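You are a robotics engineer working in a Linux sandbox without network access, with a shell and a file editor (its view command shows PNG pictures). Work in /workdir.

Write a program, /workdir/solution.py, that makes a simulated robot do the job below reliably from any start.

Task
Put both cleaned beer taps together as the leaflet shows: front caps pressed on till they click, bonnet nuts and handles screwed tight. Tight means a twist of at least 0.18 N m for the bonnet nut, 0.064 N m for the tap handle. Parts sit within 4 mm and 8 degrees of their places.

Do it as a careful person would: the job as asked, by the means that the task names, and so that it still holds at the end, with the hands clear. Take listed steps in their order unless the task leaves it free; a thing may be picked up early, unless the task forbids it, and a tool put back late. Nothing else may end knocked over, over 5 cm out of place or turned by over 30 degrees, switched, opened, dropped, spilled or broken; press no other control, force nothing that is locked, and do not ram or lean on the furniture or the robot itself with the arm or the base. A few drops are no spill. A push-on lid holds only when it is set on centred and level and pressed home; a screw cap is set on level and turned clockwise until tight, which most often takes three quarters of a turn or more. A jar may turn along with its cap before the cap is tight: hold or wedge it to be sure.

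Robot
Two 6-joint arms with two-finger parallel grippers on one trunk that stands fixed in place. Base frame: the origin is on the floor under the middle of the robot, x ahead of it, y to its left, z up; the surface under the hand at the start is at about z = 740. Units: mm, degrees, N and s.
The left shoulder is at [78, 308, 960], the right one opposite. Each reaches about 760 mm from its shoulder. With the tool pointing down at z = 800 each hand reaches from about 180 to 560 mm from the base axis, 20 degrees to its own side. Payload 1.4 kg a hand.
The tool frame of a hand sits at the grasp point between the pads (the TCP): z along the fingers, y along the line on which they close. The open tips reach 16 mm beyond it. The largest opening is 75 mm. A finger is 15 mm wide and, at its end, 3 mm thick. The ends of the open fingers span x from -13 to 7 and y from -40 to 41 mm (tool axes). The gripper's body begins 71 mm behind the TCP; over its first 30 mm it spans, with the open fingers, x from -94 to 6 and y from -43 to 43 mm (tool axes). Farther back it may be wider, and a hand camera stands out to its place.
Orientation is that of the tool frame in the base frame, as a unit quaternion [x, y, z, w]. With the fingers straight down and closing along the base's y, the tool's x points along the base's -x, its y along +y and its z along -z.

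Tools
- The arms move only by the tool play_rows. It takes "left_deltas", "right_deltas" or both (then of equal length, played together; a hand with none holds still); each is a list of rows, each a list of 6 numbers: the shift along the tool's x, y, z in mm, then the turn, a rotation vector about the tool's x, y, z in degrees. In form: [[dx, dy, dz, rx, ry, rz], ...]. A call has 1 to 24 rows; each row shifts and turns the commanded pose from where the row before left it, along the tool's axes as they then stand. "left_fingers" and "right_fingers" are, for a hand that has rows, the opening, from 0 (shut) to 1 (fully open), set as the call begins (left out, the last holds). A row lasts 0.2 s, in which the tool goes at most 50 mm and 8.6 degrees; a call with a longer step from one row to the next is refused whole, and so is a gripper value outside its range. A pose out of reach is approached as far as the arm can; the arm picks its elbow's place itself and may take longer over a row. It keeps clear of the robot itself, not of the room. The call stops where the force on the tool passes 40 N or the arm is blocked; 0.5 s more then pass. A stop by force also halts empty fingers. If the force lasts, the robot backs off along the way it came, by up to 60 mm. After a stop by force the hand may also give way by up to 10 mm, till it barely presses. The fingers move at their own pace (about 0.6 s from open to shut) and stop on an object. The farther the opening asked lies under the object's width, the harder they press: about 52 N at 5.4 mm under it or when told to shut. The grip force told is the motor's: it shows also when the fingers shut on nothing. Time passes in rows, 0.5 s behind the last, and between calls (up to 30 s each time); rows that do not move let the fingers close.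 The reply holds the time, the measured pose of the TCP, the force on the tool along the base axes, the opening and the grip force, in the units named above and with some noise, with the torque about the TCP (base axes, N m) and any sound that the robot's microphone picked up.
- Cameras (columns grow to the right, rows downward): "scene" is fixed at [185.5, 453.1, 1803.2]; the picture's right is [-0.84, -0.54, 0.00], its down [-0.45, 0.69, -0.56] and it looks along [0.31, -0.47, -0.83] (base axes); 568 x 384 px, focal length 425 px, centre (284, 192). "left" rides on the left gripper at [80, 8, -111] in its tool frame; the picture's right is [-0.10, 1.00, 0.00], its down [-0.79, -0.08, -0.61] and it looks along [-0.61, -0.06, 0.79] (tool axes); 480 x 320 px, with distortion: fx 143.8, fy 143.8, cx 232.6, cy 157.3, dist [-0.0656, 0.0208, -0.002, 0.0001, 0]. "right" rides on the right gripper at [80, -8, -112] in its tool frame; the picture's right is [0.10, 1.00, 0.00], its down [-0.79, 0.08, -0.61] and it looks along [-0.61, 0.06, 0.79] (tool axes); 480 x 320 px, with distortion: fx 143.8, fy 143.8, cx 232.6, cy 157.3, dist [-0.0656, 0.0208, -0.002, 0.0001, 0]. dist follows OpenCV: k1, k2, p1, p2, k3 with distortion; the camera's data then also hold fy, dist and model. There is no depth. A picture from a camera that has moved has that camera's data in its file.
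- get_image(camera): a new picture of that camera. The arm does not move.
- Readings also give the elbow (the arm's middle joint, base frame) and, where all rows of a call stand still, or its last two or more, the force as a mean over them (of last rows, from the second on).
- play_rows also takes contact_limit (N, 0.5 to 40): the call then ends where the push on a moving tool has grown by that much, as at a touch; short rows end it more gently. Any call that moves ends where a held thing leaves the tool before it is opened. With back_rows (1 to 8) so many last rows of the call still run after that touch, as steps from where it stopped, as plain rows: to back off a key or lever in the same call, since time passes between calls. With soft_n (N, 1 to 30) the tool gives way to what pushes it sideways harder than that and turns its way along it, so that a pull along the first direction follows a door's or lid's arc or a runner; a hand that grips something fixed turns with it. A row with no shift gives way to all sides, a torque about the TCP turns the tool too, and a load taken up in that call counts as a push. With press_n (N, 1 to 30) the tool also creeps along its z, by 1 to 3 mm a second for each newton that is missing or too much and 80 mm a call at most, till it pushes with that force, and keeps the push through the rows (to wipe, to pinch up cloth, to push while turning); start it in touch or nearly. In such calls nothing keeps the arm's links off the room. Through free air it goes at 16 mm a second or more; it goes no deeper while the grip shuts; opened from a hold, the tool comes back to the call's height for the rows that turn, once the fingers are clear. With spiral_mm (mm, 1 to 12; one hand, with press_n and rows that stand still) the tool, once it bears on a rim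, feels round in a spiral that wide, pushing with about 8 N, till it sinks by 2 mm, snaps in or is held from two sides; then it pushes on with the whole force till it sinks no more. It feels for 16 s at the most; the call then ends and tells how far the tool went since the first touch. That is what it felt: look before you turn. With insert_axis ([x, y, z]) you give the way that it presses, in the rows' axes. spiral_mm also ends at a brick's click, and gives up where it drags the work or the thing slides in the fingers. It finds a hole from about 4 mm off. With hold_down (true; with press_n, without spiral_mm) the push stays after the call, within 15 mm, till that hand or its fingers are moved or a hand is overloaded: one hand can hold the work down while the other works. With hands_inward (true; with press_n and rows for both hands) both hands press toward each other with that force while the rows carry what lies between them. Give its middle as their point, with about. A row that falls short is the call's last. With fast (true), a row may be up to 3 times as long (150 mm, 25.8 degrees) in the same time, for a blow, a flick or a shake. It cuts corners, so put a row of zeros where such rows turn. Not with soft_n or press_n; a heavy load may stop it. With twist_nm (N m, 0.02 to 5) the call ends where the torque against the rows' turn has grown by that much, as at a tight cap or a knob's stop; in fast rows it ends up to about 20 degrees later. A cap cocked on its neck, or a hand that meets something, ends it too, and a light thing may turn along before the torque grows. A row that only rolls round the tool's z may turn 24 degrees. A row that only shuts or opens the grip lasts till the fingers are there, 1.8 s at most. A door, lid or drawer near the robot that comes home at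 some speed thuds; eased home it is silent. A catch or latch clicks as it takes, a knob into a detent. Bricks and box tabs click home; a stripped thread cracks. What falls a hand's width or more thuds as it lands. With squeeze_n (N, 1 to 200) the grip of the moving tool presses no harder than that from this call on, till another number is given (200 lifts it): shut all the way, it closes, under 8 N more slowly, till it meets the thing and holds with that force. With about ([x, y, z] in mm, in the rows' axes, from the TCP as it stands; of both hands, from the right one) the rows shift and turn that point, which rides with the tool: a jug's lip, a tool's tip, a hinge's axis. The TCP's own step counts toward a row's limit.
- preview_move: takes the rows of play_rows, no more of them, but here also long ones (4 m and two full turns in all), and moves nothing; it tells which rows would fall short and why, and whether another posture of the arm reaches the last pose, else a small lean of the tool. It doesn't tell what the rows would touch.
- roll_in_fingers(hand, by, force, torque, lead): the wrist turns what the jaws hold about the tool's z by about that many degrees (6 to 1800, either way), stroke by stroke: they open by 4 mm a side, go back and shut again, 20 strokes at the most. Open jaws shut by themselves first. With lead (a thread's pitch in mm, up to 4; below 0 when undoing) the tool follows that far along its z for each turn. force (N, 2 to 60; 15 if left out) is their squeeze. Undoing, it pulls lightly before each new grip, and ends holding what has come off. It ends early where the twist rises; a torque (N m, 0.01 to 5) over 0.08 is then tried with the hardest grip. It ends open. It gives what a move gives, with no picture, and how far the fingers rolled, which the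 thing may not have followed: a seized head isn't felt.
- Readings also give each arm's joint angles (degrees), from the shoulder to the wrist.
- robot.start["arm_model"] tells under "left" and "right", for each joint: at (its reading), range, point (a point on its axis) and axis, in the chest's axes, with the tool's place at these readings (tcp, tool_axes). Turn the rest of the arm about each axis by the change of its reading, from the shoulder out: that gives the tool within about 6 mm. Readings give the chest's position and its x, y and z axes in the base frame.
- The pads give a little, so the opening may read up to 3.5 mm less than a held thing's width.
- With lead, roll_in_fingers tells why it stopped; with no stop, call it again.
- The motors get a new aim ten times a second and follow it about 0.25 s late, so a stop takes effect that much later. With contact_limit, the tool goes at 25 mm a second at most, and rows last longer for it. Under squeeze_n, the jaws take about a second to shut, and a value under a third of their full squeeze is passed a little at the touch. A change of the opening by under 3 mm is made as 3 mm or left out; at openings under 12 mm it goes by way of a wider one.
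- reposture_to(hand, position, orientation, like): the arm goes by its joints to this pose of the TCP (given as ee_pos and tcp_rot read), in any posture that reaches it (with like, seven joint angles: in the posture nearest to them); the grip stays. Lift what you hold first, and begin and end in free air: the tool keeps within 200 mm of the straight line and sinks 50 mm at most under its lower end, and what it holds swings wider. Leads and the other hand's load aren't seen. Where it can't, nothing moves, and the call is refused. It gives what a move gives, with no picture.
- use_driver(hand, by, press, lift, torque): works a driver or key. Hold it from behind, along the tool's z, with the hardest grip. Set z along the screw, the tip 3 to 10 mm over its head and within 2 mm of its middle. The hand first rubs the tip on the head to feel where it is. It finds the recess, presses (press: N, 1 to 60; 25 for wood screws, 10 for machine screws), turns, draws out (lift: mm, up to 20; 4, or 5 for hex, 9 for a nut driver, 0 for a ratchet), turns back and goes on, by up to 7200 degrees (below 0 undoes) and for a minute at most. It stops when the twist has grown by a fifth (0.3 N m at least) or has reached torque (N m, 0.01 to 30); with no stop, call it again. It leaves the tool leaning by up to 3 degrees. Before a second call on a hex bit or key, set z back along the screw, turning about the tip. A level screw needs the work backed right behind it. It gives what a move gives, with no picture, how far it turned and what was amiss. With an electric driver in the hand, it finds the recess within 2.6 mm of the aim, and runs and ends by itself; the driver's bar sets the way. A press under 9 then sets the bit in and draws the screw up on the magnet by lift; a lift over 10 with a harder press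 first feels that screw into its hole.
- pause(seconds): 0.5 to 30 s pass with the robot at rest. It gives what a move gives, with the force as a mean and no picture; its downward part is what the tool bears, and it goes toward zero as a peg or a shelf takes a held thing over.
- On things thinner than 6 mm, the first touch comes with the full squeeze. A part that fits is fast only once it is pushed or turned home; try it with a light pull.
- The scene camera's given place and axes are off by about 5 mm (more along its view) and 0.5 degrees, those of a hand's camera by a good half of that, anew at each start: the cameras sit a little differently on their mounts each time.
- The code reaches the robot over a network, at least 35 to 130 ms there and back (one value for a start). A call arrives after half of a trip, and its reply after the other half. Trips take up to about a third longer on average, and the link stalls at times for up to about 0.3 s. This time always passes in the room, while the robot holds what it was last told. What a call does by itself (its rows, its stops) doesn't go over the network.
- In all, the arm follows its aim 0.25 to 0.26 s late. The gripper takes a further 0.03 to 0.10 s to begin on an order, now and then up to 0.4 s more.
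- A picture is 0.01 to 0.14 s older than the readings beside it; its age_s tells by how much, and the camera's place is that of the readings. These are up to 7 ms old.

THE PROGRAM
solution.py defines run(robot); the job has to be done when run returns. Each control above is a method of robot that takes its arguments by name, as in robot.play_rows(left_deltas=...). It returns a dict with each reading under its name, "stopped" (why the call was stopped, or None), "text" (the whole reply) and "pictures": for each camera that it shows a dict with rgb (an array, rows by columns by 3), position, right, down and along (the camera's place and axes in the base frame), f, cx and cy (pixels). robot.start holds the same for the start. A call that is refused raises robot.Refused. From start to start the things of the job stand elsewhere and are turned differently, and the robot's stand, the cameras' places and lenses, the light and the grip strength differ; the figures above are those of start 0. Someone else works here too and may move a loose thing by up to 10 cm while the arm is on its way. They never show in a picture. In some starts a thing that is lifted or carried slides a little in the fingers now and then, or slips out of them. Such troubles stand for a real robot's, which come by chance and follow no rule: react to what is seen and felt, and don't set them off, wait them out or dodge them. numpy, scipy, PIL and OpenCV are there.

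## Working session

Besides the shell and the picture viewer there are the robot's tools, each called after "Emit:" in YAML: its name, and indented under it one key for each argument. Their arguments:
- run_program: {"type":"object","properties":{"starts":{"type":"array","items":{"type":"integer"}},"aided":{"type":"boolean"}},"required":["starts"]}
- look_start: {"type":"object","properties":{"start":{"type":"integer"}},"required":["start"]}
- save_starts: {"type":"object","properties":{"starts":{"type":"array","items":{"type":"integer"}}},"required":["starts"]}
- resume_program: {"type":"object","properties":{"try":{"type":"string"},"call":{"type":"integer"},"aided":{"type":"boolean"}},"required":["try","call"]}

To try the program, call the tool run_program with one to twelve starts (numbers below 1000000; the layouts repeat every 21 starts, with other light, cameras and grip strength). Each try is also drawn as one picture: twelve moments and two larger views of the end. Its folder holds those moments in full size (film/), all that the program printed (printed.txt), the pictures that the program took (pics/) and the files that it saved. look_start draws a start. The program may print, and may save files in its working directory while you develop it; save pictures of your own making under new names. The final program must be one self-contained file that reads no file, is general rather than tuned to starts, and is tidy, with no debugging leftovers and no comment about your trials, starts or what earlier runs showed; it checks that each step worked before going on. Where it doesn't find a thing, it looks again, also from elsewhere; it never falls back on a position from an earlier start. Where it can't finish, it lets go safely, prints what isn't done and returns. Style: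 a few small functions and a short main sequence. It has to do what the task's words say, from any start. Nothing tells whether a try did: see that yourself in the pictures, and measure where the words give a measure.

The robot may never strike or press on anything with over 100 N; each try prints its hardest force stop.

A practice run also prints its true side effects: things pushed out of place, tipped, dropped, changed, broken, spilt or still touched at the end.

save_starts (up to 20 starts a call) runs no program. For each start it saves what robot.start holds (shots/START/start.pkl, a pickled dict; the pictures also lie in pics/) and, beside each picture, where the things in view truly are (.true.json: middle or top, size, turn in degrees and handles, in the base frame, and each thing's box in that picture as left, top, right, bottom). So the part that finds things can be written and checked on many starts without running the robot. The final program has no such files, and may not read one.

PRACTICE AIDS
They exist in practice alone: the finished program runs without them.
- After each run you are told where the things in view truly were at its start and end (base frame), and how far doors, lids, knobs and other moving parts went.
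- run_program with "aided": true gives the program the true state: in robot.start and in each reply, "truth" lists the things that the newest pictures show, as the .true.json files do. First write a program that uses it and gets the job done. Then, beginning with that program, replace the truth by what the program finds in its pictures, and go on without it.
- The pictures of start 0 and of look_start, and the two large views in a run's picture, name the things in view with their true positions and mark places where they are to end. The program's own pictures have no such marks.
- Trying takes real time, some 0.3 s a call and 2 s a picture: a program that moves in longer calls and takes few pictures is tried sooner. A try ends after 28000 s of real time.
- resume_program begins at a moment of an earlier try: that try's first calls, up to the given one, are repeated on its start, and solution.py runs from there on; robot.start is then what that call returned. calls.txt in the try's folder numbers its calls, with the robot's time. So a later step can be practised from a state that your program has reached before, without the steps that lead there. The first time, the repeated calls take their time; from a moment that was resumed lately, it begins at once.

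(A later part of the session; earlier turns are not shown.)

```bash
cd /workdir; cat src/move.py src/bench.py src/find.py
```

```text
class Arm:
    """Moves one arm to true poses in the station's frame, in spite of the friction in its soft joints."""

    SAG = vec(0, .15, .35, -.15, 0, 0)
    KNEE = vec(.13, .1, .16, .2, .08, .14)
    GAIN = vec(.92, .95, .98, .86, .73, .89)
    SCATTER = vec(.07, .13, .17, .12, .07, .07)
    STIFFNESS = np.radians(vec(80, 80, 80, 10, 10, 10))

    def __init__(self, robot, side, station):
        self.robot, self.side, self.name = robot, side, "left" if side == LEFT else "right"
        self.chain = Chain(robot.start, self.name)
        self.read(robot.start)
        self.command, self.calls, self.held = None, 0, None
        picture = Picture(robot.start["pictures"][self.name])
        self.model = Calibration(self.chain, station, inv(self.chain.pose(self.q)) @ picture.pose)
        self.model.learn(*self.model.sight(picture, gripper_edges(side), self.model.mount))

    def read(self, reply):
        told = frame(reply[self.name + "_ee_pos"], Rotation.from_quat(reply[self.name + "_tcp_rot"]).as_matrix())
        q = np.array(reply[self.name + "_joint angles"])[JOINTS]
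        J = self.chain.jacobian(q)
        self.q = q + np.linalg.solve(J.T @ J + np.eye(6), J.T @ step_to(self.chain.pose(q), told))
        self.reply, self.width = reply, reply[self.name + "_gripper_width"]

    @property
    def pose(self):
        return self.model.tool(self.q)

    def picture(self, screens):
        """A new picture, placed by the station's edges in it; the calibration learns from it."""
        picture, model = Picture(self.robot.get_image(camera=self.name)["pictures"][self.name]), self.model
        model.travel(self.q)
        picture.screens = screens + [(gripper(round(self.width)), self.pose, 2)]
        picture.placed = model.learn(*model.sight(picture, STATION, lambda x: model.tool(self.q, x) @ model.mount(x)))
        picture.pose = self.pose @ model.mount()
        picture.screens = [(gripper(round(self.width)), self.pose, 1)]
        return picture

    def friction(self, q):
        """How far each joint's aim has to lead before the joint moves."""
        _, points, axes = self.chain.links(q)
        out = (points[2:4] - points[1]) @ np.cross(axes[1], Z)
        return vec(.42, np.clip(.51 + .00176 * out.sum(), .6, 1.8), .98, .98, .75, .78)

    def reposture(self, q):
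        """Goes by the joints; after this the commanded pose is known exactly."""
        T = self.chain.pose(q - self.SAG)
        self.read(self.robot.reposture_to(hand=self.name, position=T[:3, 3].tolist(), like=np.insert(q, 2, 0).tolist(),
                                          orientation=Rotation.from_matrix(T[:3, :3]).as_quat().tolist()))
        self.command, self.calls = T, 0

    def rest(self):
        """Takes all strain off the joints."""
        self.reposture(self.q)

    def rows(self, rows, **options):
        self.read(self.robot.play_rows(**{self.name + "_deltas": rows}, **options))
        self.calls += 1
        stopped = self.reply["stopped"]
        if stopped:
            self.rest()
            raise Trouble(stopped)

    def play(self, aims, **options):
        rows = []
        for q in aims:
            step = step_to(self.command, self.chain.pose(np.clip(q - self.SAG, *self.chain.limits)))
            n = int(max(norm(step[:3]) / 48, norm(step[3:]) / 8.4)) + 1
            for _ in range(n):
                rows.append((step.reshape(2, 3) / n @ self.command[:3, :3]).ravel().tolist())
                self.command = nudged(self.command, step / n)
        for i in range(0, len(rows), 24):
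            self.rows(rows[i:i + 24], **options)

    def fingers(self, opening, squeeze=200):
        self.rows([[0] * 6], squeeze_n=squeeze, **{self.name + "_fingers": min(opening / 75, 1)})

    def follow(self, poses):
        """One pose for each row; every joint's aim leads by its friction."""
        path = [self.q] + [self.model.solve(T) for T in poses]
        lead, aims = np.zeros(6), []
        for a, b in zip(path, path[1:]):
            lead = np.clip(lead + (b - a) / .15, -1, 1)
            aims.append(b + lead * self.friction(b))
        self.play(aims + [aims[-1], path[-1]])

    def line(self, *goals, speed=30):
        if self.calls > 12:
            self.rest()
        self.follow(glide([self.pose, *goals], speed))

    def bearing(self, q, force, at):
        """How far each joint's aim has to lead for the tool's point `at` to press with this force."""
        return np.degrees(force @ self.chain.jacobian(q, at)[:3]) / 1000 / self.STIFFNESS

    def pulse(self, dq, extra=0):
        """A small step of some joints while the others stick."""
        beyond = self.KNEE * np.log(np.expm1(np.clip(abs(dq) / self.GAIN / self.KNEE, .01, 200)))
        aim = self.q + np.sign(dq) * (self.friction(self.q) + beyond + extra)
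        self.play([aim, aim, self.q + dq * .8])

    def best_step(self, error, tolerance, at):
        """Joint step with the least expected error; joints that would only add scatter stay still."""
        J = np.array([step_to(self.pose @ frame(at), self.model.tool(self.q + .1 * e) @ frame(at)) * 10 for e in np.eye(6)]).T
        A, b = J / tolerance[:, None], error / tolerance
        gain = (A ** 2).sum(0)
        best = (b @ b, np.zeros(6))
        for used in map(np.array, list(itertools.product((False, True), repeat=6))[1:]):
            dq, B = np.zeros(6), A[:, used]
            dq[used] = np.linalg.solve(B.T @ B + np.diag(.04 * gain[used]), B.T @ b)
            cost = ((b - A @ dq) ** 2).sum() + gain[used] @ (self.SCATTER ** 2 + .04 * dq ** 2)[used]
            best = min(best, (cost, dq), key=lambda c: c[0])
        return best[1]

    def settle(self, goal, tolerance, at=PAD, lean=1.2):
        """Pulses until the tool's point `at` is within the tolerance along each axis."""
        tolerance, extra = np.r_[np.broadcast_to(tolerance, 3), [lean] * 3], np.zeros((2, 6))
        for _ in range(12):
            error = step_to(self.pose @ frame(at), goal @ frame(at))
            dq = self.best_step(error, tolerance, at) * (abs(error) > tolerance).any()
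            if not dq.any():
                return
            before, way = self.q, (dq > 0).astype(int)
            self.pulse(dq, extra[way, range(6)])
            extra[way, range(6)] += np.clip(.6 * (dq - self.q + before) * np.sign(dq), -.3, .3)


# ---------------------------------------------------------------- what stands where, and ways past it

PLAY = 14
SPINS = np.array([spin(Z * angle) for angle in range(0, 360, 10)])
LEANS = np.array([tool((0, 0, 0), 0, angle) @ frame(-PAD) for angle in range(-180, 180, 5)])
ALL_ROUND, FROM_BOTH_ENDS = ((spins[:, None] @ LEANS).reshape(-1, 4, 4) for spins in (SPINS, SPINS[::18]))


class Part:
    def __init__(self, kind, pose):
        self.kind, self.pose, self.in_hand, self.fitted = kind, pose, None, False


class Bench:
    """The two arms and the parts that are known."""

    def __init__(self, robot, station):
        self.robot, self.parts = robot, []
        self.arms = {side: Arm(robot, side, station) for side in (LEFT, RIGHT)}

    def look(self, arm, at=None):
        if arm.held:
            arm.held.pose = arm.pose @ arm.held.in_hand
        picture = arm.picture([(p.kind.shape, p.pose, 1.5) for p in self.parts])
        picture.screens += [(STATION, np.eye(4), -1)] + [(p.kind.shape, p.pose, 0) for p in self.parts if p is not at]
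        return picture

    def clearance(self, poses, balls, but=(), most=20):
        """The least gap between the balls and anything else, for each pose of their frame."""
        points = (balls[:, :3] @ poses[:, :3, :3].transpose(0, 2, 1) + poses[:, None, :3, 3]).reshape(-1, 3)
        reach = most + balls[:, 3].max()
        gaps = np.minimum(points[:, 2], STATION.gaps(points, reach))
        for part in self.parts:
            if part.in_hand is None and part not in but:
                gaps = np.minimum(gaps, part.kind.shape.gaps(apply(inv(part.pose), points), reach))
        return (gaps.reshape(len(poses), -1) - balls[:, 3]).min(1).clip(None, most)

    def travel(self, arm, goal):
        """Goes to the goal by the shortest way that keeps well clear."""
        start, balls = arm.pose, hand_balls(round(arm.width))
        if arm.held:
            balls = np.vstack([balls, np.c_[apply(arm.held.in_hand, arm.held.kind.balls[:, :3]), arm.held.kind.balls[:, 3]]])
        ends = self.clearance(np.array([start, goal]), balls)
        lifts = [vec(-back, 0, up) for back in (0, 50, 110) for up in (0, 40, 90, 150)]
        ways = [[start, shifted(start, a), shifted(goal, b), goal] for a in lifts for b in lifts]
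        for way in sorted(ways, key=lambda way: norm(np.diff(np.array(way)[:, :3, 3], axis=0)).sum()):
            poses = glide(way, 18)
            away = cdist(poses[:, :3, 3], [start[:3, 3], goal[:3, 3]])
            if (arm.model.rough(poses)[1].min() > 0
                    and (self.clearance(poses, balls) > np.minimum((ends - 1 + away / 6).min(1), 18)).all()):
                return arm.line(*way[1:], speed=40)
        raise Trouble("no clear way")

    def awkward(self, arm, poses, opening, but):
        """How awkward each tool pose is for the arm; endless where it is out of reach or touches something."""
        q, margin = arm.model.rough(poses)
        gap = np.zeros(len(poses))
        if (margin > 1).any():
            gap[margin > 1] = self.clearance(poses[margin > 1], hand_balls(round(opening)), but, 8)
        pitch, roll = np.degrees(np.arccos(-poses[:, 2, 2].clip(-1, 1))), np.degrees(np.arcsin(poses[:, 2, 1].clip(-1, 1)))
        cost = (15 / margin.clip(1) + 2 / gap.clip(.1) + ((pitch - 42) / 20) ** 2 + (roll / 20) ** 2
                + ((q[:, 4] - 90) / 60) ** 2 + (q[:, 5] / 90) ** 2)
        return np.where(gap > 0, cost, np.inf)

    def grips(self, arm, part):
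        """The ways to take a part, as tool poses in its frame, and their costs; the best first."""
        kind = part.kind
        poses = part.pose @ frame(Z * kind.grip) @ (ALL_ROUND if kind.round else FROM_BOTH_ENDS)
        poses = poses[poses[:, 2, 2] < -.3]
        tips = np.array([(x, y * (kind.width + PLAY) / 2, 16, 0) for x in (7, -3.5) for y in (1, -1)])
        short = 2 - self.clearance(poses, tips, [part], 2)
        poses[:, 2, 3] += short
        cost = (self.awkward(arm, poses, kind.width + PLAY, [part]) + np.where(short < 5, short / 3, np.inf)
                + 15 / arm.model.rough(frame(Z * 60) @ poses)[1].clip(1e-3))
        order = np.argsort(cost)[:(cost < 100).sum()]
        return inv(part.pose) @ poses[order], cost[order]

    def plan(self, part, seat, lift, arms):
        """The best (cost, arm, grip, seat) to bring a part down to the seat from lift above it."""
        seats = seat @ (SPINS if part.kind.round else SPINS[:1])
        best = (np.inf, None, None, None)
        for arm in arms:
            grips, costs = self.grips(arm, part)
            _, distinct = np.unique(grips[:, 2, :3].round(1), axis=0, return_index=True)
            for i in sorted(distinct):
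                if costs[i] < best[0]:
                    total = costs[i] + sum(self.awkward(arm, seats @ frame(Z * up) @ grips[i], part.kind.width + 6, [part])
                                           for up in (0, lift)) / 2
                    best = min(best, (total.min(), arm, grips[i], seats[total.argmin()]), key=lambda plan: plan[0])
        return best


# ---------------------------------------------------------------- finding the loose parts

CELL = 2
GRID = np.stack(np.meshgrid(np.arange(-264, 250, CELL), np.arange(-560, 560, CELL), 0., indexing="ij"), -1)[:, :, 0]


def ground(points):
    """Height of the table, the tray or the plate under each point."""
    x, y = points[..., 0], abs(points[..., 1])
    return TRAY_TOP * ((abs(x + 60) < 115) & (abs(y - TRAY_Y) < 100)) + 5.5 * ((abs(x - 41.2) < 50) & (y < 140))


def oddness(picture):
    """How much each pixel differs from its surroundings."""
    around = cv2.medianBlur(picture.rgb.astype(np.uint8), 31).astype(np.float32)
    change = np.log((picture.rgb + 15) / (around + 15))
    light = change.mean(2)
    odd = np.hypot(np.maximum(light, -.6 * light), 3 * norm(change - light[..., None]))
    return (odd ** 2 / (odd ** 2 + .25 ** 2)).astype(np.float32)


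def footprints(pictures):
    """For each cell of the grid, how surely something stands on it."""
    points = GRID + Z * (ground(GRID) + 6)[..., None]
    total, weight = np.zeros((2,) + GRID.shape[:2])
    for picture in pictures:
        uv = picture.pixels(points)
        seen = picture.inside(uv)
        seen[seen] = ~picture.screened(points[seen])
        sight = picture.eye - points
        w = seen * unit(sight)[..., 2] * (picture.f / norm(sight)) ** 2
        total += w * np.log(.05 + cv2.remap(oddness(picture), uv.astype(np.float32), None, cv2.INTER_LINEAR))
        weight += w
    return np.exp((total - .1) / (weight + .03)), weight
```

```bash
cd /workdir; cat src/job0.py src/aid.py src/rec.py; for f in e5 e6 e7 e8 e9 e10 e11; do echo "#### $f"; cat src/$f.py; done
```

```text
def say(*a): print(*a)
def heard(arm):
    return [l for l in arm.reply['text'].splitlines() if not l.startswith(('left', 'right', 'time_s', 'chest'))]
def locate(pictures, part, freedom):
    m = Match(pictures, part.kind.shape, part.pose, freedom)
    if m.support > .25: part.pose = m.pose
    return m
def home(a): return tool((-230, a.side * 400, 220), 0, 30)
def park(b):
    for a in b.arms.values():
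        a.reposture(a.model.solve(home(a)))
def fetch(b, a, P, G, spread=(1.5, 1.5, .5, 1, 1, 3)):
    o = b.arms[-a.side]
    if norm(o.pose[:3, 3] - home(o)[:3, 3]) > 30: b.travel(o, home(o))
    P0 = P.pose
    if P.kind.round and abs(P.pose[2, 2]) > .98: spread = spread[:3] + (.5, .5, .001)
    b.travel(a, shifted(P.pose @ G, Z * 60)); pics = [b.look(a, P)]; a.fingers(P.kind.width + PLAY)
    a.line(shifted(P.pose @ G, Z * 25)); pics.append(b.look(a, P))
    locate(pics, P, np.diag(spread))
    a.settle(shifted(P.pose @ G, Z * 25), (2, 2, 4), lean=2)
    a.line(shifted(P.pose @ G, Z * 3), speed=12); pics.append(b.look(a, P)); P.pose = P0; m = locate(pics, P, np.diag(spread))
    a.settle(P.pose @ G, (1.2, 1.2, .8))
    a.fingers(0)
    b.look(a, P, 'gripped'); P.in_hand = inv(a.pose) @ P.pose; P.in_hand[1, 3] = 0; a.held = P; P.gripped = P.in_hand
    say(P.kind.name, a.name, 'loc', fmt(m.step), f'{m.support:.2f} w', a.width, 'G err', fmt(step_to(inv(G), P.in_hand)))
    a.line(shifted(a.pose, Z * 50), speed=20)
def hold(b, a, tag=''):
    P = a.held; pic = b.look(a, P, tag)
    P.pose = a.pose @ P.gripped
    m = locate([pic], P, np.kron(np.eye(2), a.pose[:3, :3]) @ np.diag([.7, .5, .7, .7, 2, .7]))
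    P.in_hand = inv(a.pose) @ P.pose
    return m
def aim(b, a, goal, tol, at):
    P = a.held
    for i in range(4):
        m = hold(b, a, 'aim')
        e = step_to(goal @ frame(at), P.pose @ frame(at))
        if (abs(e[:3]) < np.array(tol) * 1.3).all() and (abs(e[3:]) < 2.5).all(): break
        a.settle(goal @ inv(P.in_hand), tol, apply(P.in_hand, at), 2)
    return e, i, m
def where(b, a, seat, at=(0, 0, 0)):
    P = a.held
    return step_to(seat, a.pose @ P.in_hand @ frame(at))
def let_go(b, a, wide=PLAY):
    P = a.held; P.pose = a.pose @ P.in_hand; a.fingers(P.kind.width + wide); a.held = P.in_hand = None; P.fitted = True
def mate(b, a, mouth, face, lean, off, depth, tries=4):
    P = a.held; face = Z * face; out = mouth[:3, 2]
    z = (mouth @ inv(P.in_hand))[:3, 2]; slide = unit(z - out * (out @ z))
    at = lambda d, side=0, lean=0: nudged(mouth, np.r_[slide * side - out * d, np.cross(out, slide) * lean]) @ frame(-face)
    b.travel(a, at(-22, -off, lean) @ inv(P.in_hand))
    for n in range(tries):
        hold(b, a, 'near'); a.line(at(-5, -off, lean) @ inv(P.in_hand), speed=8)
        e, i, m = aim(b, a, at(-3, -off, lean), .6 + .6 * abs(out), face)
        t = truth(b.robot, P.kind, P.pose[:3, 3]); est = fmt(P.pose[:3, 3])
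        a.line(at(1, -off, lean) @ inv(P.in_hand), at(6, off / 2, lean) @ inv(P.in_hand), speed=3); w1 = where(b, a, mouth, face)
        a.line(at(depth) @ inv(P.in_hand), speed=3); w2 = where(b, a, mouth, face)
        say(' mate', fmt(e[:3]), i, f'{m.support:.2f}', est, t, '|', fmt(w1[:3]), fmt(w2), heard(a))
        if -w2[:3] @ out > depth - 3.5: return True
        hold(b, a, 'blocked'); say('  blocked', truth(b.robot, P.kind, P.pose[:3, 3]))
        a.line(at(-8, -off, lean) @ inv(P.in_hand), speed=6)
    raise Trouble('not mated')
def mine(b, kind, side):
    return max([p for p in b.parts if p.kind is kind and not p.fitted], key=lambda p: side * p.pose[1, 3])
def take(b, kind, side, seat, lift):
    P = mine(b, kind, side); c, a, G, S = b.plan(P, seat, lift, b.arms.values())
    fetch(b, a, P, G)
    return a, P, S
def tr(b, P): return truth(b.robot, P.kind, P.pose[:3, 3])
def save(b, name):
    R = b.robot; b.robot = None
    for a in b.arms.values(): a.robot = None; a.model.match = None
    st = dict(O=R.O, calls=R.calls0 + len(R.log), parts=[dict(vars(p), kind=p.kind.name) for p in b.parts],
              arms={s: dict(x=a.model.x, P=a.model.P, last=a.model.last, mount=a.model.nominal_mount, command=a.command, held=b.parts.index(a.held) if a.held else None) for s, a in b.arms.items()},
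              start={k: v for k, v in R.start0.items() if k != 'truth'})
    pickle.dump(st, open(name + '.state', 'wb')); b.robot = R
    for a in b.arms.values(): a.robot = R
    print('SAVED', name, 'call', R.calls0 + len(R.log), 't', R.log[-1][2].get('time_s'))
def restore(robot):
    now = robot.start if 'left_ee_pos' in robot.start else robot.pause(seconds=.5)
    sts = pickle.loads(zlib.decompress(base64.b64decode(STATES)))
    robot.key = min(sts, key=lambda k: sum(norm(d['command'][:3, 3] - now[('left' if s > 0 else 'right') + '_ee_pos']) for s, d in sts[k]['arms'].items()))
    st = sts[robot.key]; robot.calls0 = st.get('calls', 0); print('from', robot.key)
    robot.start = robot.start0 = st['start']; robot.O = st['O']
    b = Bench(robot, frame(robot.O)); K = {k.name: k for k in KINDS.values()}
    for d in st['parts']:
        p = Part(None, None); p.__dict__.update(d, kind=K[d['kind']]); b.parts.append(p)
    for s, d in st['arms'].items():
        a = b.arms[s]; a.model.x, a.model.P, a.model.last, a.model.nominal_mount, a.command = d['x'], d['P'], d['last'], d['mount'], d['command']
        a.held = None if d['held'] is None else b.parts[d['held']]
        a.read(now)
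    return b
def view(b, a, point, eye):
    """dev: put a's camera at eye so that it sees point"""
    o = b.arms[-a.side]; ob = hand_balls(round(o.width)); oc = apply(o.pose, ob[:, :3]); hb = hand_balls(round(a.width))
    T = np.array([tool((0, 0, 0), y, p) @ spin(Z * r) for y in range(-120, 121, 10) for p in range(0, 121, 10) for r in (-60, -30, 0, 30, 60)])
    T[:, :3, 3] = eye - T[:, :3, :3] @ a.model.mount()[:3, 3]
    d = np.einsum('i,nij->nj', unit(point - eye), (T @ a.model.mount())[:, :3, :3])
    T = T[(d[:, 2] > .3) & (abs(d[:, 0] / d[:, 2]) < 1) & (d[:, 1] / d[:, 2] < -.15) & (d[:, 1] / d[:, 2] > -.8)]
    c = b.awkward(a, T, a.width, [])
    for i in np.argsort(c):
        if (cdist(apply(T[i], hb[:, :3]), oc) - hb[:, 3:] - ob[:, 3]).min() > 12 and c[i] < 1e3:
            b.travel(a, shifted(T[i], unit(eye - point) * 70)); b.look(a); a.line(T[i], speed=12); b.look(a, None, 'inspect'); a.line(shifted(T[i], unit(eye - point) * 70), speed=20); return
    print('no view')
KINDS = {'valve piston': PISTON, 'front cap': CAP, 'ball lever': LEVER, 'ball washer': WASHER, 'bonnet nut': NUT, 'brass collar': COLLAR, 'tap handle': HANDLE, 'beer badge': BADGE, 'water badge': BADGE}
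AHEAD = spin(-Y * 90)
def origin(truth):
    lv = [t['centre'] for t in truth if t['name'] == 'ball lever'][0]
    return np.array([lv[0] + 60, lv[1] - (360 if lv[1] > 0 else -240), 740.])
def true_pose(t, O):
    T = frame(np.array(t['centre']) - O, turn(Z * t['yaw']) @ turn(X * t.get('tilt', 0)) @ turn(Z * 90))
    if KINDS[t['name']].round and abs(T[2, 2]) < .98: T = T @ spin(Z * np.degrees(np.arctan2(T[2, 1], T[2, 0])))
    return T @ AHEAD if KINDS[t['name']] is PISTON else T
def fmt(v, n=1): return '[' + ' '.join(f'{x:.{n}f}' for x in np.ravel(v)) + ']'
def aided_bench(robot):
    O = robot.O = origin(robot.start['truth']); robot.note('O', O)
    b = Bench(robot, frame(O))
    b.parts = [Part(KINDS[t['name']], true_pose(t, O)) for t in robot.start['truth'] if t['name'] in KINDS]
    return b
def truth(robot, kind, near):
    T = [t for t in robot.log[-1][2].get('truth', []) if KINDS.get(t['name']) is kind]
    if not T: return None
    t = min(T, key=lambda t: norm(t['centre'] - robot.O - near))
    return f"{fmt(t['centre'] - robot.O, 0)} y{t['yaw']:.0f} t{t.get('tilt', 0):.0f}"
_look = Bench.look
def look(self, arm, at=None, tag=''):
    p = _look(self, arm, at)
    self.robot.note('pic', arm.name, tag, p.pose, arm.pose, arm.width, arm.model.match.support, [(q.kind.name, q.pose) for q in self.parts])
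    all_truth(self.robot, self)
    return p
Bench.look = look

def all_truth(robot, b):
    """dev: add parts that the first pictures did not show"""
    for t in robot.log[-1][2].get('truth', []):
        if t['name'] in KINDS:
            T = true_pose(t, robot.O); k = KINDS[t['name']]
            if sum(p.kind is k for p in b.parts) < 2 and all(norm(p.pose[:3, 3] - T[:3, 3]) > 15 for p in b.parts if p.kind is k) and T[2, 3] < 60:
                b.parts.append(Part(k, T))
import pickle, time, traceback
class Rec:
    """dev only: records calls"""
    def __init__(s, robot):
        s._r = robot; s.start = s.start0 = robot.start; s.calls0 = 0; s.Refused = robot.Refused; s.log = []; s.notes = []
    def __getattr__(s, name):
        f = getattr(s._r, name)
        def g(**kw):
            r = f(**kw)
            s.log.append((name, kw, dict(r)))
            return r
        return g
    def note(s, *a): s.notes.append((len(s.log),) + a)
    def save(s): pickle.dump(dict(start=s.start, log=s.log, notes=s.notes), open('log.pkl', 'wb'))
def run(robot):
    R = Rec(robot); t = time.time()
    try: main(R)
    except Exception: traceback.print_exc()
    R.save(); print('real', round(time.time() - t), 'cpu', round(time.process_time()))
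#### e5
def main(robot):
    b = aided_bench(robot); park(b); side = LEFT; y = side * TAP_Y
    mouth = frame((SPIGOT_X, y, BORE_Z)) @ AHEAD
    a, P, S = take(b, PISTON, side, mouth, 30)
    mate(b, a, mouth, -26, 10, 1.8, 14)
    a.line(mouth @ frame(Z * 2) @ inv(P.in_hand), speed=4); let_go(b, a)
    push = lambda x: tool((x, y, BORE_Z - 10), 0, 40) @ frame(-vec(-3.5, 0, 16))
    a.line(push(-80), speed=15); b.look(a, P); say('true', tr(b, P)); a.fingers(0); a.settle(push(-72), (3, 1, 2))
    for x in (-48, -39, -33, -22):
        a.line(push(x), speed=5); s = heard(a); b.look(a, P, 'push')
        say('push', x, fmt(step_to(push(0), a.pose)), tr(b, P), s)
    a.line(push(-80), speed=15); a.fingers(50); P.pose = mouth @ frame(-Z * 25.5); b.look(a, P, 'done'); say(tr(b, P)); save(b, 'piston')
    a, P, S = take(b, CAP, side, mouth @ frame(Z * 2), 15); face = -Z * 10
    mouth = S @ frame(-Z * 2)
    mate(b, a, mouth, -10, -4, 1, 6)
    hold(b, a); say(tr(b, P)); save(b, 'capon')
    q = a.model.solve(mouth @ frame(Z * 2) @ inv(P.in_hand)); last = 0; tip = apply(P.in_hand, face)
    for F in (4, 8, 12, 16, 20, 25, 30):
        a.play([q + a.bearing(q, X * f, tip) for f in (np.r_[np.linspace(last, F, 4), F, F])]); last = F
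        s = heard(a); b.look(a, P, 'press')
        say(F, fmt(where(b, a, mouth, face)), a.reply[a.name + '_ft_force'], tr(b, P), s)
        if s: break
    a.play([q + a.bearing(q, X * f, tip) for f in np.linspace(last, 0, 6)])
    let_go(b, a); P.pose = mouth @ frame(Z * 2)
    a.line(shifted(a.pose, vec(-40, 0, 20)), speed=15); b.look(a, P, 'done'); say(tr(b, P), truth(robot, PISTON, P.pose[:3, 3])); save(b, 'cap')
    a, P, S = take(b, LEVER, side, frame((0, y, 134)), 30)
    b.travel(a, shifted(S, Z * 45) @ inv(P.in_hand)); hold(b, a, 'lever')
    a.line(shifted(S, Z * 12) @ inv(P.in_hand), speed=8)
    e, i, m = aim(b, a, shifted(S, Z * 10), (.5, .5, 1), -Z * 34); say(fmt(e), i, fmt(P.pose[:3, 3]), tr(b, P)); save(b, 'leverabove')
    for dz in (3, -3, -10):
        a.line(shifted(S, Z * dz) @ inv(P.in_hand), speed=3); s = heard(a); hold(b, a, 'down'); say(dz, fmt(P.pose[:3, 3]), tr(b, P), s)
    a.line(P.pose @ inv(P.in_hand), speed=3); let_go(b, a); a.line(shifted(a.pose, vec(-30, 0, 20)), speed=15); b.look(a, P, 'done'); say(tr(b, P)); save(b, 'lever')
#### e6
def main(robot):
    b = restore(robot); side = LEFT; y = side * TAP_Y; a = b.arms[LEFT]; P = a.held
    mouth = frame((SPIGOT_X, y, 100)) @ AHEAD; face = -Z * 10
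    q = a.q; last = 0 * X; tip = apply(P.in_hand, face)
    if 'start1c' in robot.key:
        for F in (12, 16, 19, 22, 25, 28, 31):
            F = vec(F, 0, -(F - 11) * 1.1)
            a.play([q + a.bearing(q, f, tip) for f in (np.r_[np.linspace(last, F, 4), [F, F]])]); last = F
            s = heard(a); b.look(a, P, 'press')
            say(fmt(F), fmt(where(b, a, mouth, face)), a.reply[a.name + '_ft_force'], tr(b, P), s)
            if s: break
        a.play([q + a.bearing(q, f, tip) for f in np.linspace(last, 0, 6)])
        let_go(b, a)
    else:
        let_go(b, a); b.look(a, P, 'loose'); say(tr(b, P))
        T = lambda x: tool((x, y, 100), 0, 90) @ spin(-Z * 90) @ frame(-vec(2, 0, 16))
        b.travel(a, T(-75)); b.look(a, P, 'loose'); say(tr(b, P), fmt(a.q)); a.fingers(0); a.line(T(-52), speed=8); b.look(a, P); a.settle(T(-50), (2, 1, 1))
        a.line(T(-41), speed=3); q = a.q; tip = vec(2, 0, 16)
        for F in (6, 12, 16, 19, 22, 25, 28, 31, 34):
            F = X * F
            a.play([q + a.bearing(q, f, tip) for f in (np.r_[np.linspace(last, F, 4), [F, F]])]); last = F
            s = heard(a); b.look(a, P, 'press')
            say(fmt(F), fmt(step_to(T(0), a.pose)), a.reply[a.name + '_ft_force'], tr(b, P), s)
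            if s: break
        a.play([q + a.bearing(q, f, tip) for f in np.linspace(last, 0, 6)])
    P.pose = mouth @ frame(Z * 2)
    a.line(shifted(a.pose, vec(-40, 0, 20)), speed=15); a.fingers(50); b.look(a, P, 'done'); say(tr(b, P), truth(robot, PISTON, P.pose[:3, 3])); save(b, 'cap')
    a, P, S = take(b, LEVER, side, frame((0, y, 134)), 30)
    b.travel(a, shifted(S, Z * 45) @ inv(P.in_hand)); hold(b, a, 'lever')
    a.line(shifted(S, Z * 12) @ inv(P.in_hand), speed=8)
    e, i, m = aim(b, a, shifted(S, Z * 10), (.5, .5, 1), -Z * 34); say(fmt(e), i, fmt(P.pose[:3, 3]), tr(b, P)); save(b, 'leverabove')
    for dz in (3, -3, -10):
        a.line(shifted(S, Z * dz) @ inv(P.in_hand), speed=3); s = heard(a); hold(b, a, 'down'); say(dz, fmt(P.pose[:3, 3]), tr(b, P), s)
    a.play([a.q] * 2); let_go(b, a); a.line(shifted(a.pose, vec(-30, 0, 20)), speed=15); b.look(a, P, 'done'); say(tr(b, P)); save(b, 'lever')
#### e7
def lever(b, side):
    y = side * TAP_Y; LEVER.round = False
    a, P, S = take(b, LEVER, side, frame((0, y, 134)), 30)
    W = frame((-130, 60, 200)); b.travel(a, W @ inv(P.in_hand)); hold(b, a); foot = apply(P.pose, -Z * 26); b.robot.note('foot', foot)
    o = b.arms[-a.side]; view(b, o, foot, foot + vec(0, -70, -10)); view(b, o, foot, foot + vec(-45, -55, -25)); b.travel(o, home(o))
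    b.travel(a, shifted(S, Z * 45) @ inv(P.in_hand)); hold(b, a, 'lever')
    a.line(shifted(S, Z * 12) @ inv(P.in_hand), speed=8)
    e, i, m = aim(b, a, shifted(S, Z * 10), (.7, .5, 1.5), -Z * 34); say(fmt(e), i, fmt(P.pose[:3, 3]), tr(b, P)); save(b, 'leverabove')
    for dz in (-3, -12):
        a.line(shifted(S, Z * dz) @ inv(P.in_hand), speed=3); s = heard(a); hold(b, a, 'down'); say(dz, fmt(P.pose[:3, 3]), tr(b, P), s)
    a.play([a.q] * 2); let_go(b, a); a.line(shifted(a.pose, vec(-30, 0, 20)), speed=15); b.look(a, P, 'done'); say(tr(b, P)); save(b, 'lever')
    return P
def ring(b, kind, side, L, depth):
    top = L.pose @ frame(Z * 34)
    a, P, S = take(b, kind, side, top @ frame(Z * (kind.half - depth)), depth + 10)
    mouth = S @ frame(Z * (depth - kind.half))
    mate(b, a, mouth, -kind.half, -8, 1.5, 12); save(b, kind.name.split()[1] + 'on')
    for d in (depth - 6, depth + 5):
        a.line(mouth @ frame(Z * (kind.half - d)) @ inv(P.in_hand), speed=4); s = heard(a); hold(b, a, 'down'); say(d, fmt(P.pose[:3, 3]), tr(b, P), tr(b, L), s)
    a.play([a.q] * 2); let_go(b, a); a.line(shifted(a.pose, vec(-30, 0, 20)), speed=15); b.look(a, P, 'done'); say(tr(b, P), tr(b, L))
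    save(b, kind.name.split()[1])
def main(robot):
    b = restore(robot); robot.calls0 = 98
    L = lever(b, LEFT)
    if L.pose[2, 3] > 133: return
    L.pose = frame((0, 58, 130))
    ring(b, WASHER, LEFT, L, 38)
    ring(b, NUT, LEFT, L, 48)
#### e8
def around_axis(point, yaws, pitch):
    return np.array([tool(point, yaw, pitch) @ frame(-PAD) for yaw in yaws])
def sweep(a, poses):
    path = [a.q] + [a.model.solve(T) for T in poses]
    lead, aims = np.zeros(6), []
    for p, q in zip(path, path[1:]):
        lead = np.clip(lead + (q - p) / .15, -1, 1); aims.append(q + lead * a.friction(q))
    a.play(aims + [aims[-1]])
def stroke(b, a, P, point, yaws, pitch, squeeze, parts=1, also=None):
    poses = around_axis(point, yaws, pitch)
    a.settle(poses[0], 1.2, lean=3)
    a.fingers(0, squeeze); w = a.width; f = a.reply[a.name + '_finger_force']; out = ''
    for piece in np.array_split(poses[1:], parts):
        try: sweep(a, piece)
        except Trouble as t: out += 'STOP'; a.reposture(a.q); break
        out += f" {a.reply[a.name + '_wrist_torque'][2]} w{a.width}{heard(a) or ''}"
    e = step_to(poses[-1] @ frame(PAD), a.pose @ frame(PAD))
    a.play([a.q] * 2); a.fingers(P.kind.width + 10); b.look(a, P)
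    say('stroke', w, f, out, fmt(e[:3]), tr(b, P), tr(b, also) if also else '')
    a.follow(poses[::-1]); b.look(a, P)
def mate2(b, a, mouth, face, lean, off, depth, tries=4, repeat=1, watch=None):
    P = a.held; face = Z * face; out = mouth[:3, 2]
    z = (mouth @ inv(P.in_hand))[:3, 2]; slide = unit(z - out * (out @ z))
    at = lambda d, side=0, lean=0: nudged(mouth, np.r_[slide * side - out * d, np.cross(out, slide) * lean]) @ frame(-face)
    hand = lambda *k: at(*k) @ inv(P.in_hand)
    b.travel(a, hand(-22, -off, lean))
    for n in range(tries):
        hold(b, a, 'near'); a.line(hand(-5, -off, lean), speed=8)
        e, i, m = aim(b, a, at(-3, -off, lean), .6 + .6 * abs(out), face)
        t = tr(b, P); est = fmt(P.pose[:3, 3])
        a.line(hand(1, -off, lean), hand(6, 0, lean), hand(depth - 2, 0, lean / 2), hand(depth), speed=3); w2 = where(b, a, mouth, face); s = heard(a)
        hold(b, a, 'mated')
        say(' mate', fmt(e[:3]), i, f'{m.support:.2f}', est, t, '|', fmt(w2), s, fmt(P.pose[:3, 3]), tr(b, P), tr(b, watch) if watch else '')
        if -w2[:3] @ out > depth - 3.5 and norm(w2[:3] - out * (w2[:3] @ out)) < 5:
            repeat -= 1
            if not repeat: return True
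        a.line(shifted(a.pose, out * (8 - w2[:3] @ out)), hand(-10, -off, lean), speed=6)
    raise Trouble('not mated')
def near(b, kind, p): return min([q for q in b.parts if q.kind is kind], key=lambda q: norm(q.pose[:3, 3] - p))
#### e9
def between(*keys):
    return [a + (b - a) * (i + 1) / n for a, n, b in zip(keys[::2], keys[1::2], keys[2::2]) for i in range(n)]
def mate3(b, a, mouth, face, lean, off, depth, repeat=1, watch=None, tries=5):
    P = a.held; face = Z * face; out = mouth[:3, 2]
    z = (mouth @ inv(P.in_hand))[:3, 2]; slide = unit(z - out * (out @ z)); side = np.cross(out, slide)
    at = lambda d, s=0, l=0: nudged(mouth, np.r_[slide * s - out * d, side * l]) @ frame(-face)
    hand = lambda *k: at(*k) @ inv(P.in_hand)
    loc = lambda w: fmt([w[:3] @ slide, w[:3] @ side, w[:3] @ out])
    b.travel(a, hand(-22, -off, lean))
    for n in range(tries):
        hold(b, a, 'near'); a.rest(); a.line(hand(-5, -off, lean), speed=8)
        e, i, m = aim(b, a, at(-3, -off, lean), .8 + .6 * abs(out), face); t = tr(b, P); est = fmt(P.pose[:3, 3])
        a.follow([hand(*k) for k in between(vec(-3, -off, lean), 3, vec(0, -off, lean), 18, vec(7, 0, lean), 14, vec(depth, 0, 0))]); w = where(b, a, mouth, face); s = heard(a)
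        hold(b, a, 'mated')
        say(' mate', fmt(e[:3]), i, f'{m.support:.2f}', est, t, '|', loc(w), s, fmt(P.pose[:3, 3]), tr(b, P), tr(b, watch) if watch else '')
        if -w[:3] @ out > 3 and norm(w[:3] - out * (w[:3] @ out)) < 4:
            repeat -= 1
            if not repeat: return True
        a.line(shifted(a.pose, out * (9 - w[:3] @ out)), speed=8)
    raise Trouble('not mated')
def main(robot):
    b = restore(robot); a = b.arms[LEFT]; a.rest(); P = a.held; L = near(b, LEVER, (0, 58, 133))
    R = (a.pose @ P.in_hand)[:3, :3]; R = turn(np.degrees(np.cross(R[:, 2], Z))) @ R
    mouth = frame((.5, 58, 164), R)
    mate3(b, a, mouth, -6, -8, 2.5, 13)
    for d in (20, 28):
        a.line(mouth @ frame(Z * (6 - d)) @ inv(P.in_hand), speed=4); s = heard(a); hold(b, a, 'down'); say(d, fmt(P.pose[:3, 3]), tr(b, P), tr(b, L), s)
    a.rest(); let_go(b, a); a.line(shifted(a.pose, vec(-30, 0, 20)), speed=15); b.look(a, P, 'done'); say(tr(b, P), tr(b, L)); save(b, 'collar')
    HANDLE.grip = -20; HANDLE.width = 19.5
    a, P, S = take(b, HANDLE, RIGHT, frame((0, 58, 205)), 20)
    mouth = frame((.5, 58, 164), S[:3, :3])
    mate3(b, a, mouth, -47, -8, 2.5, 10, 2, L)
    save(b, 'handleon')
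    a.line(mouth @ frame(Z * (47 - 14)) @ inv(P.in_hand), speed=4); hold(b, a, 'down'); say(fmt(P.pose[:3, 3]), tr(b, P), tr(b, L))
    a.rest(); let_go(b, a); b.look(a, P, 'done'); say(tr(b, P), tr(b, L), a.name, fmt(a.pose[:3, 2], 2)); save(b, 'handle')
#### e10
def stroke2(b, a, P, point, yaws, pitch, squeeze, parts=1, also=None):
    poses = around_axis(point, yaws, pitch)
    a.settle(poses[0], 2, lean=3); a.rest()
    a.fingers(0, squeeze); w = a.width; f = a.reply[a.name + '_finger_force']; out = ''
    for piece in np.array_split(poses[1:], parts):
        try: sweep(a, piece)
        except Trouble as t: out += 'STOP'; break
        out += f" {a.reply[a.name + '_wrist_torque'][2]} w{a.width}{heard(a) or ''}"
    e = step_to(poses[-1] @ frame(PAD), a.pose @ frame(PAD))
    a.fingers(P.kind.width + 14)
    a.follow(poses[::-1]); b.look(a, P)
    t = tr(b, P)
    say(w, f, out, fmt(e[:3]), t, tr(b, also) if also else '')
    return t
def badge(b, side):
    a, P, S = take(b, BADGE, side, frame((SLOT_X, side * SLOT_Y, 150)), 22)
    mouth = frame((SLOT_X, side * SLOT_Y, BAR_TOP), S[:3, :3]); say(fmt(P.in_hand[:3, :3], 2))
    mate3(b, a, mouth, -35.5, 8, 2.2, 13, 2)
    for d in (20, 27):
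        a.line(mouth @ frame(Z * (35.5 - d)) @ inv(P.in_hand), speed=4); s = heard(a); hold(b, a, 'down'); say(d, fmt(P.pose[:3, 3]), tr(b, P), s)
    a.rest(); let_go(b, a); a.line(shifted(a.pose, vec(-30, 0, 30)), speed=15); b.look(a, P, 'done'); say(tr(b, P)); save(b, f'badge{side}')
def main(robot):
    b = restore(robot); a = b.arms[RIGHT]; P = near(b, HANDLE, (0, 58, 200)); N = near(b, NUT, (0, 58, 133)); P.pose = frame((0, 58, 200))
    a.rest(); a.line(a.pose @ frame(-Z * 50)); b.travel(a, home(a)); a = b.arms[LEFT]
    point = vec(0, 58, 131); yaws = np.linspace(0, -30, 7); T = around_axis(point, yaws, 55)[0]
    a.rest(); a.fingers(46); b.travel(a, T @ frame(-Z * 50)); b.look(a, N); a.line(T, speed=15); b.look(a, N); say(tr(b, N))
    for sq in (25, 40, 200):
        stroke2(b, a, N, point, yaws, 55, sq, 3)
    a.line(a.pose @ frame(-Z * 50)); save(b, 'left')
    badge(b, LEFT); badge(b, RIGHT)
#### e11
VIEWS = np.array([tool((0, 0, 0), yaw, pitch) for yaw in range(-75, 76, 15) for pitch in range(-10, 51, 10)])
def viewpoint(b, a, point, distance):
    poses = VIEWS.copy()
    poses[:, :3, 3] = point - poses[:, :3, :3] @ (a.model.mount()[:3, 3] + distance * vec(-.14, 0, 1))
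    q, margin = a.model.rough(poses)
    gap = b.clearance(poses, hand_balls(75))
    cost = np.where((margin > 2) & (gap > 15), 5 * (1 + poses[:, 2, 2]) + 3 / margin.clip(1) + ((q[:, 4] - 90) / 60) ** 2 + (q[:, 5] / 60) ** 2, np.inf)
    return poses[cost.argmin()], cost.min()
def main(robot):
    b = aided_bench(robot); park(b)
    robot.get_image(camera='scene'); all_truth(robot, b)
    for side, a in b.arms.items():
        b.look(a, None, 'home')
        for x, y in ((-140, 400), (20, 400), (-60, 280), (40, 130), (-140, 110)):
            T, c = viewpoint(b, a, vec(x, side * y, 0), 260)
            try: b.travel(a, T); b.look(a, None, 'survey')
            except Trouble as t: say(side, x, y, t, c)
        b.travel(a, home(a))
    say([(p.kind.name, fmt(p.pose[:3, 3], 0), fmt(p.pose[2, 2])) for p in b.parts if p.kind is WASHER], len(b.parts))
```

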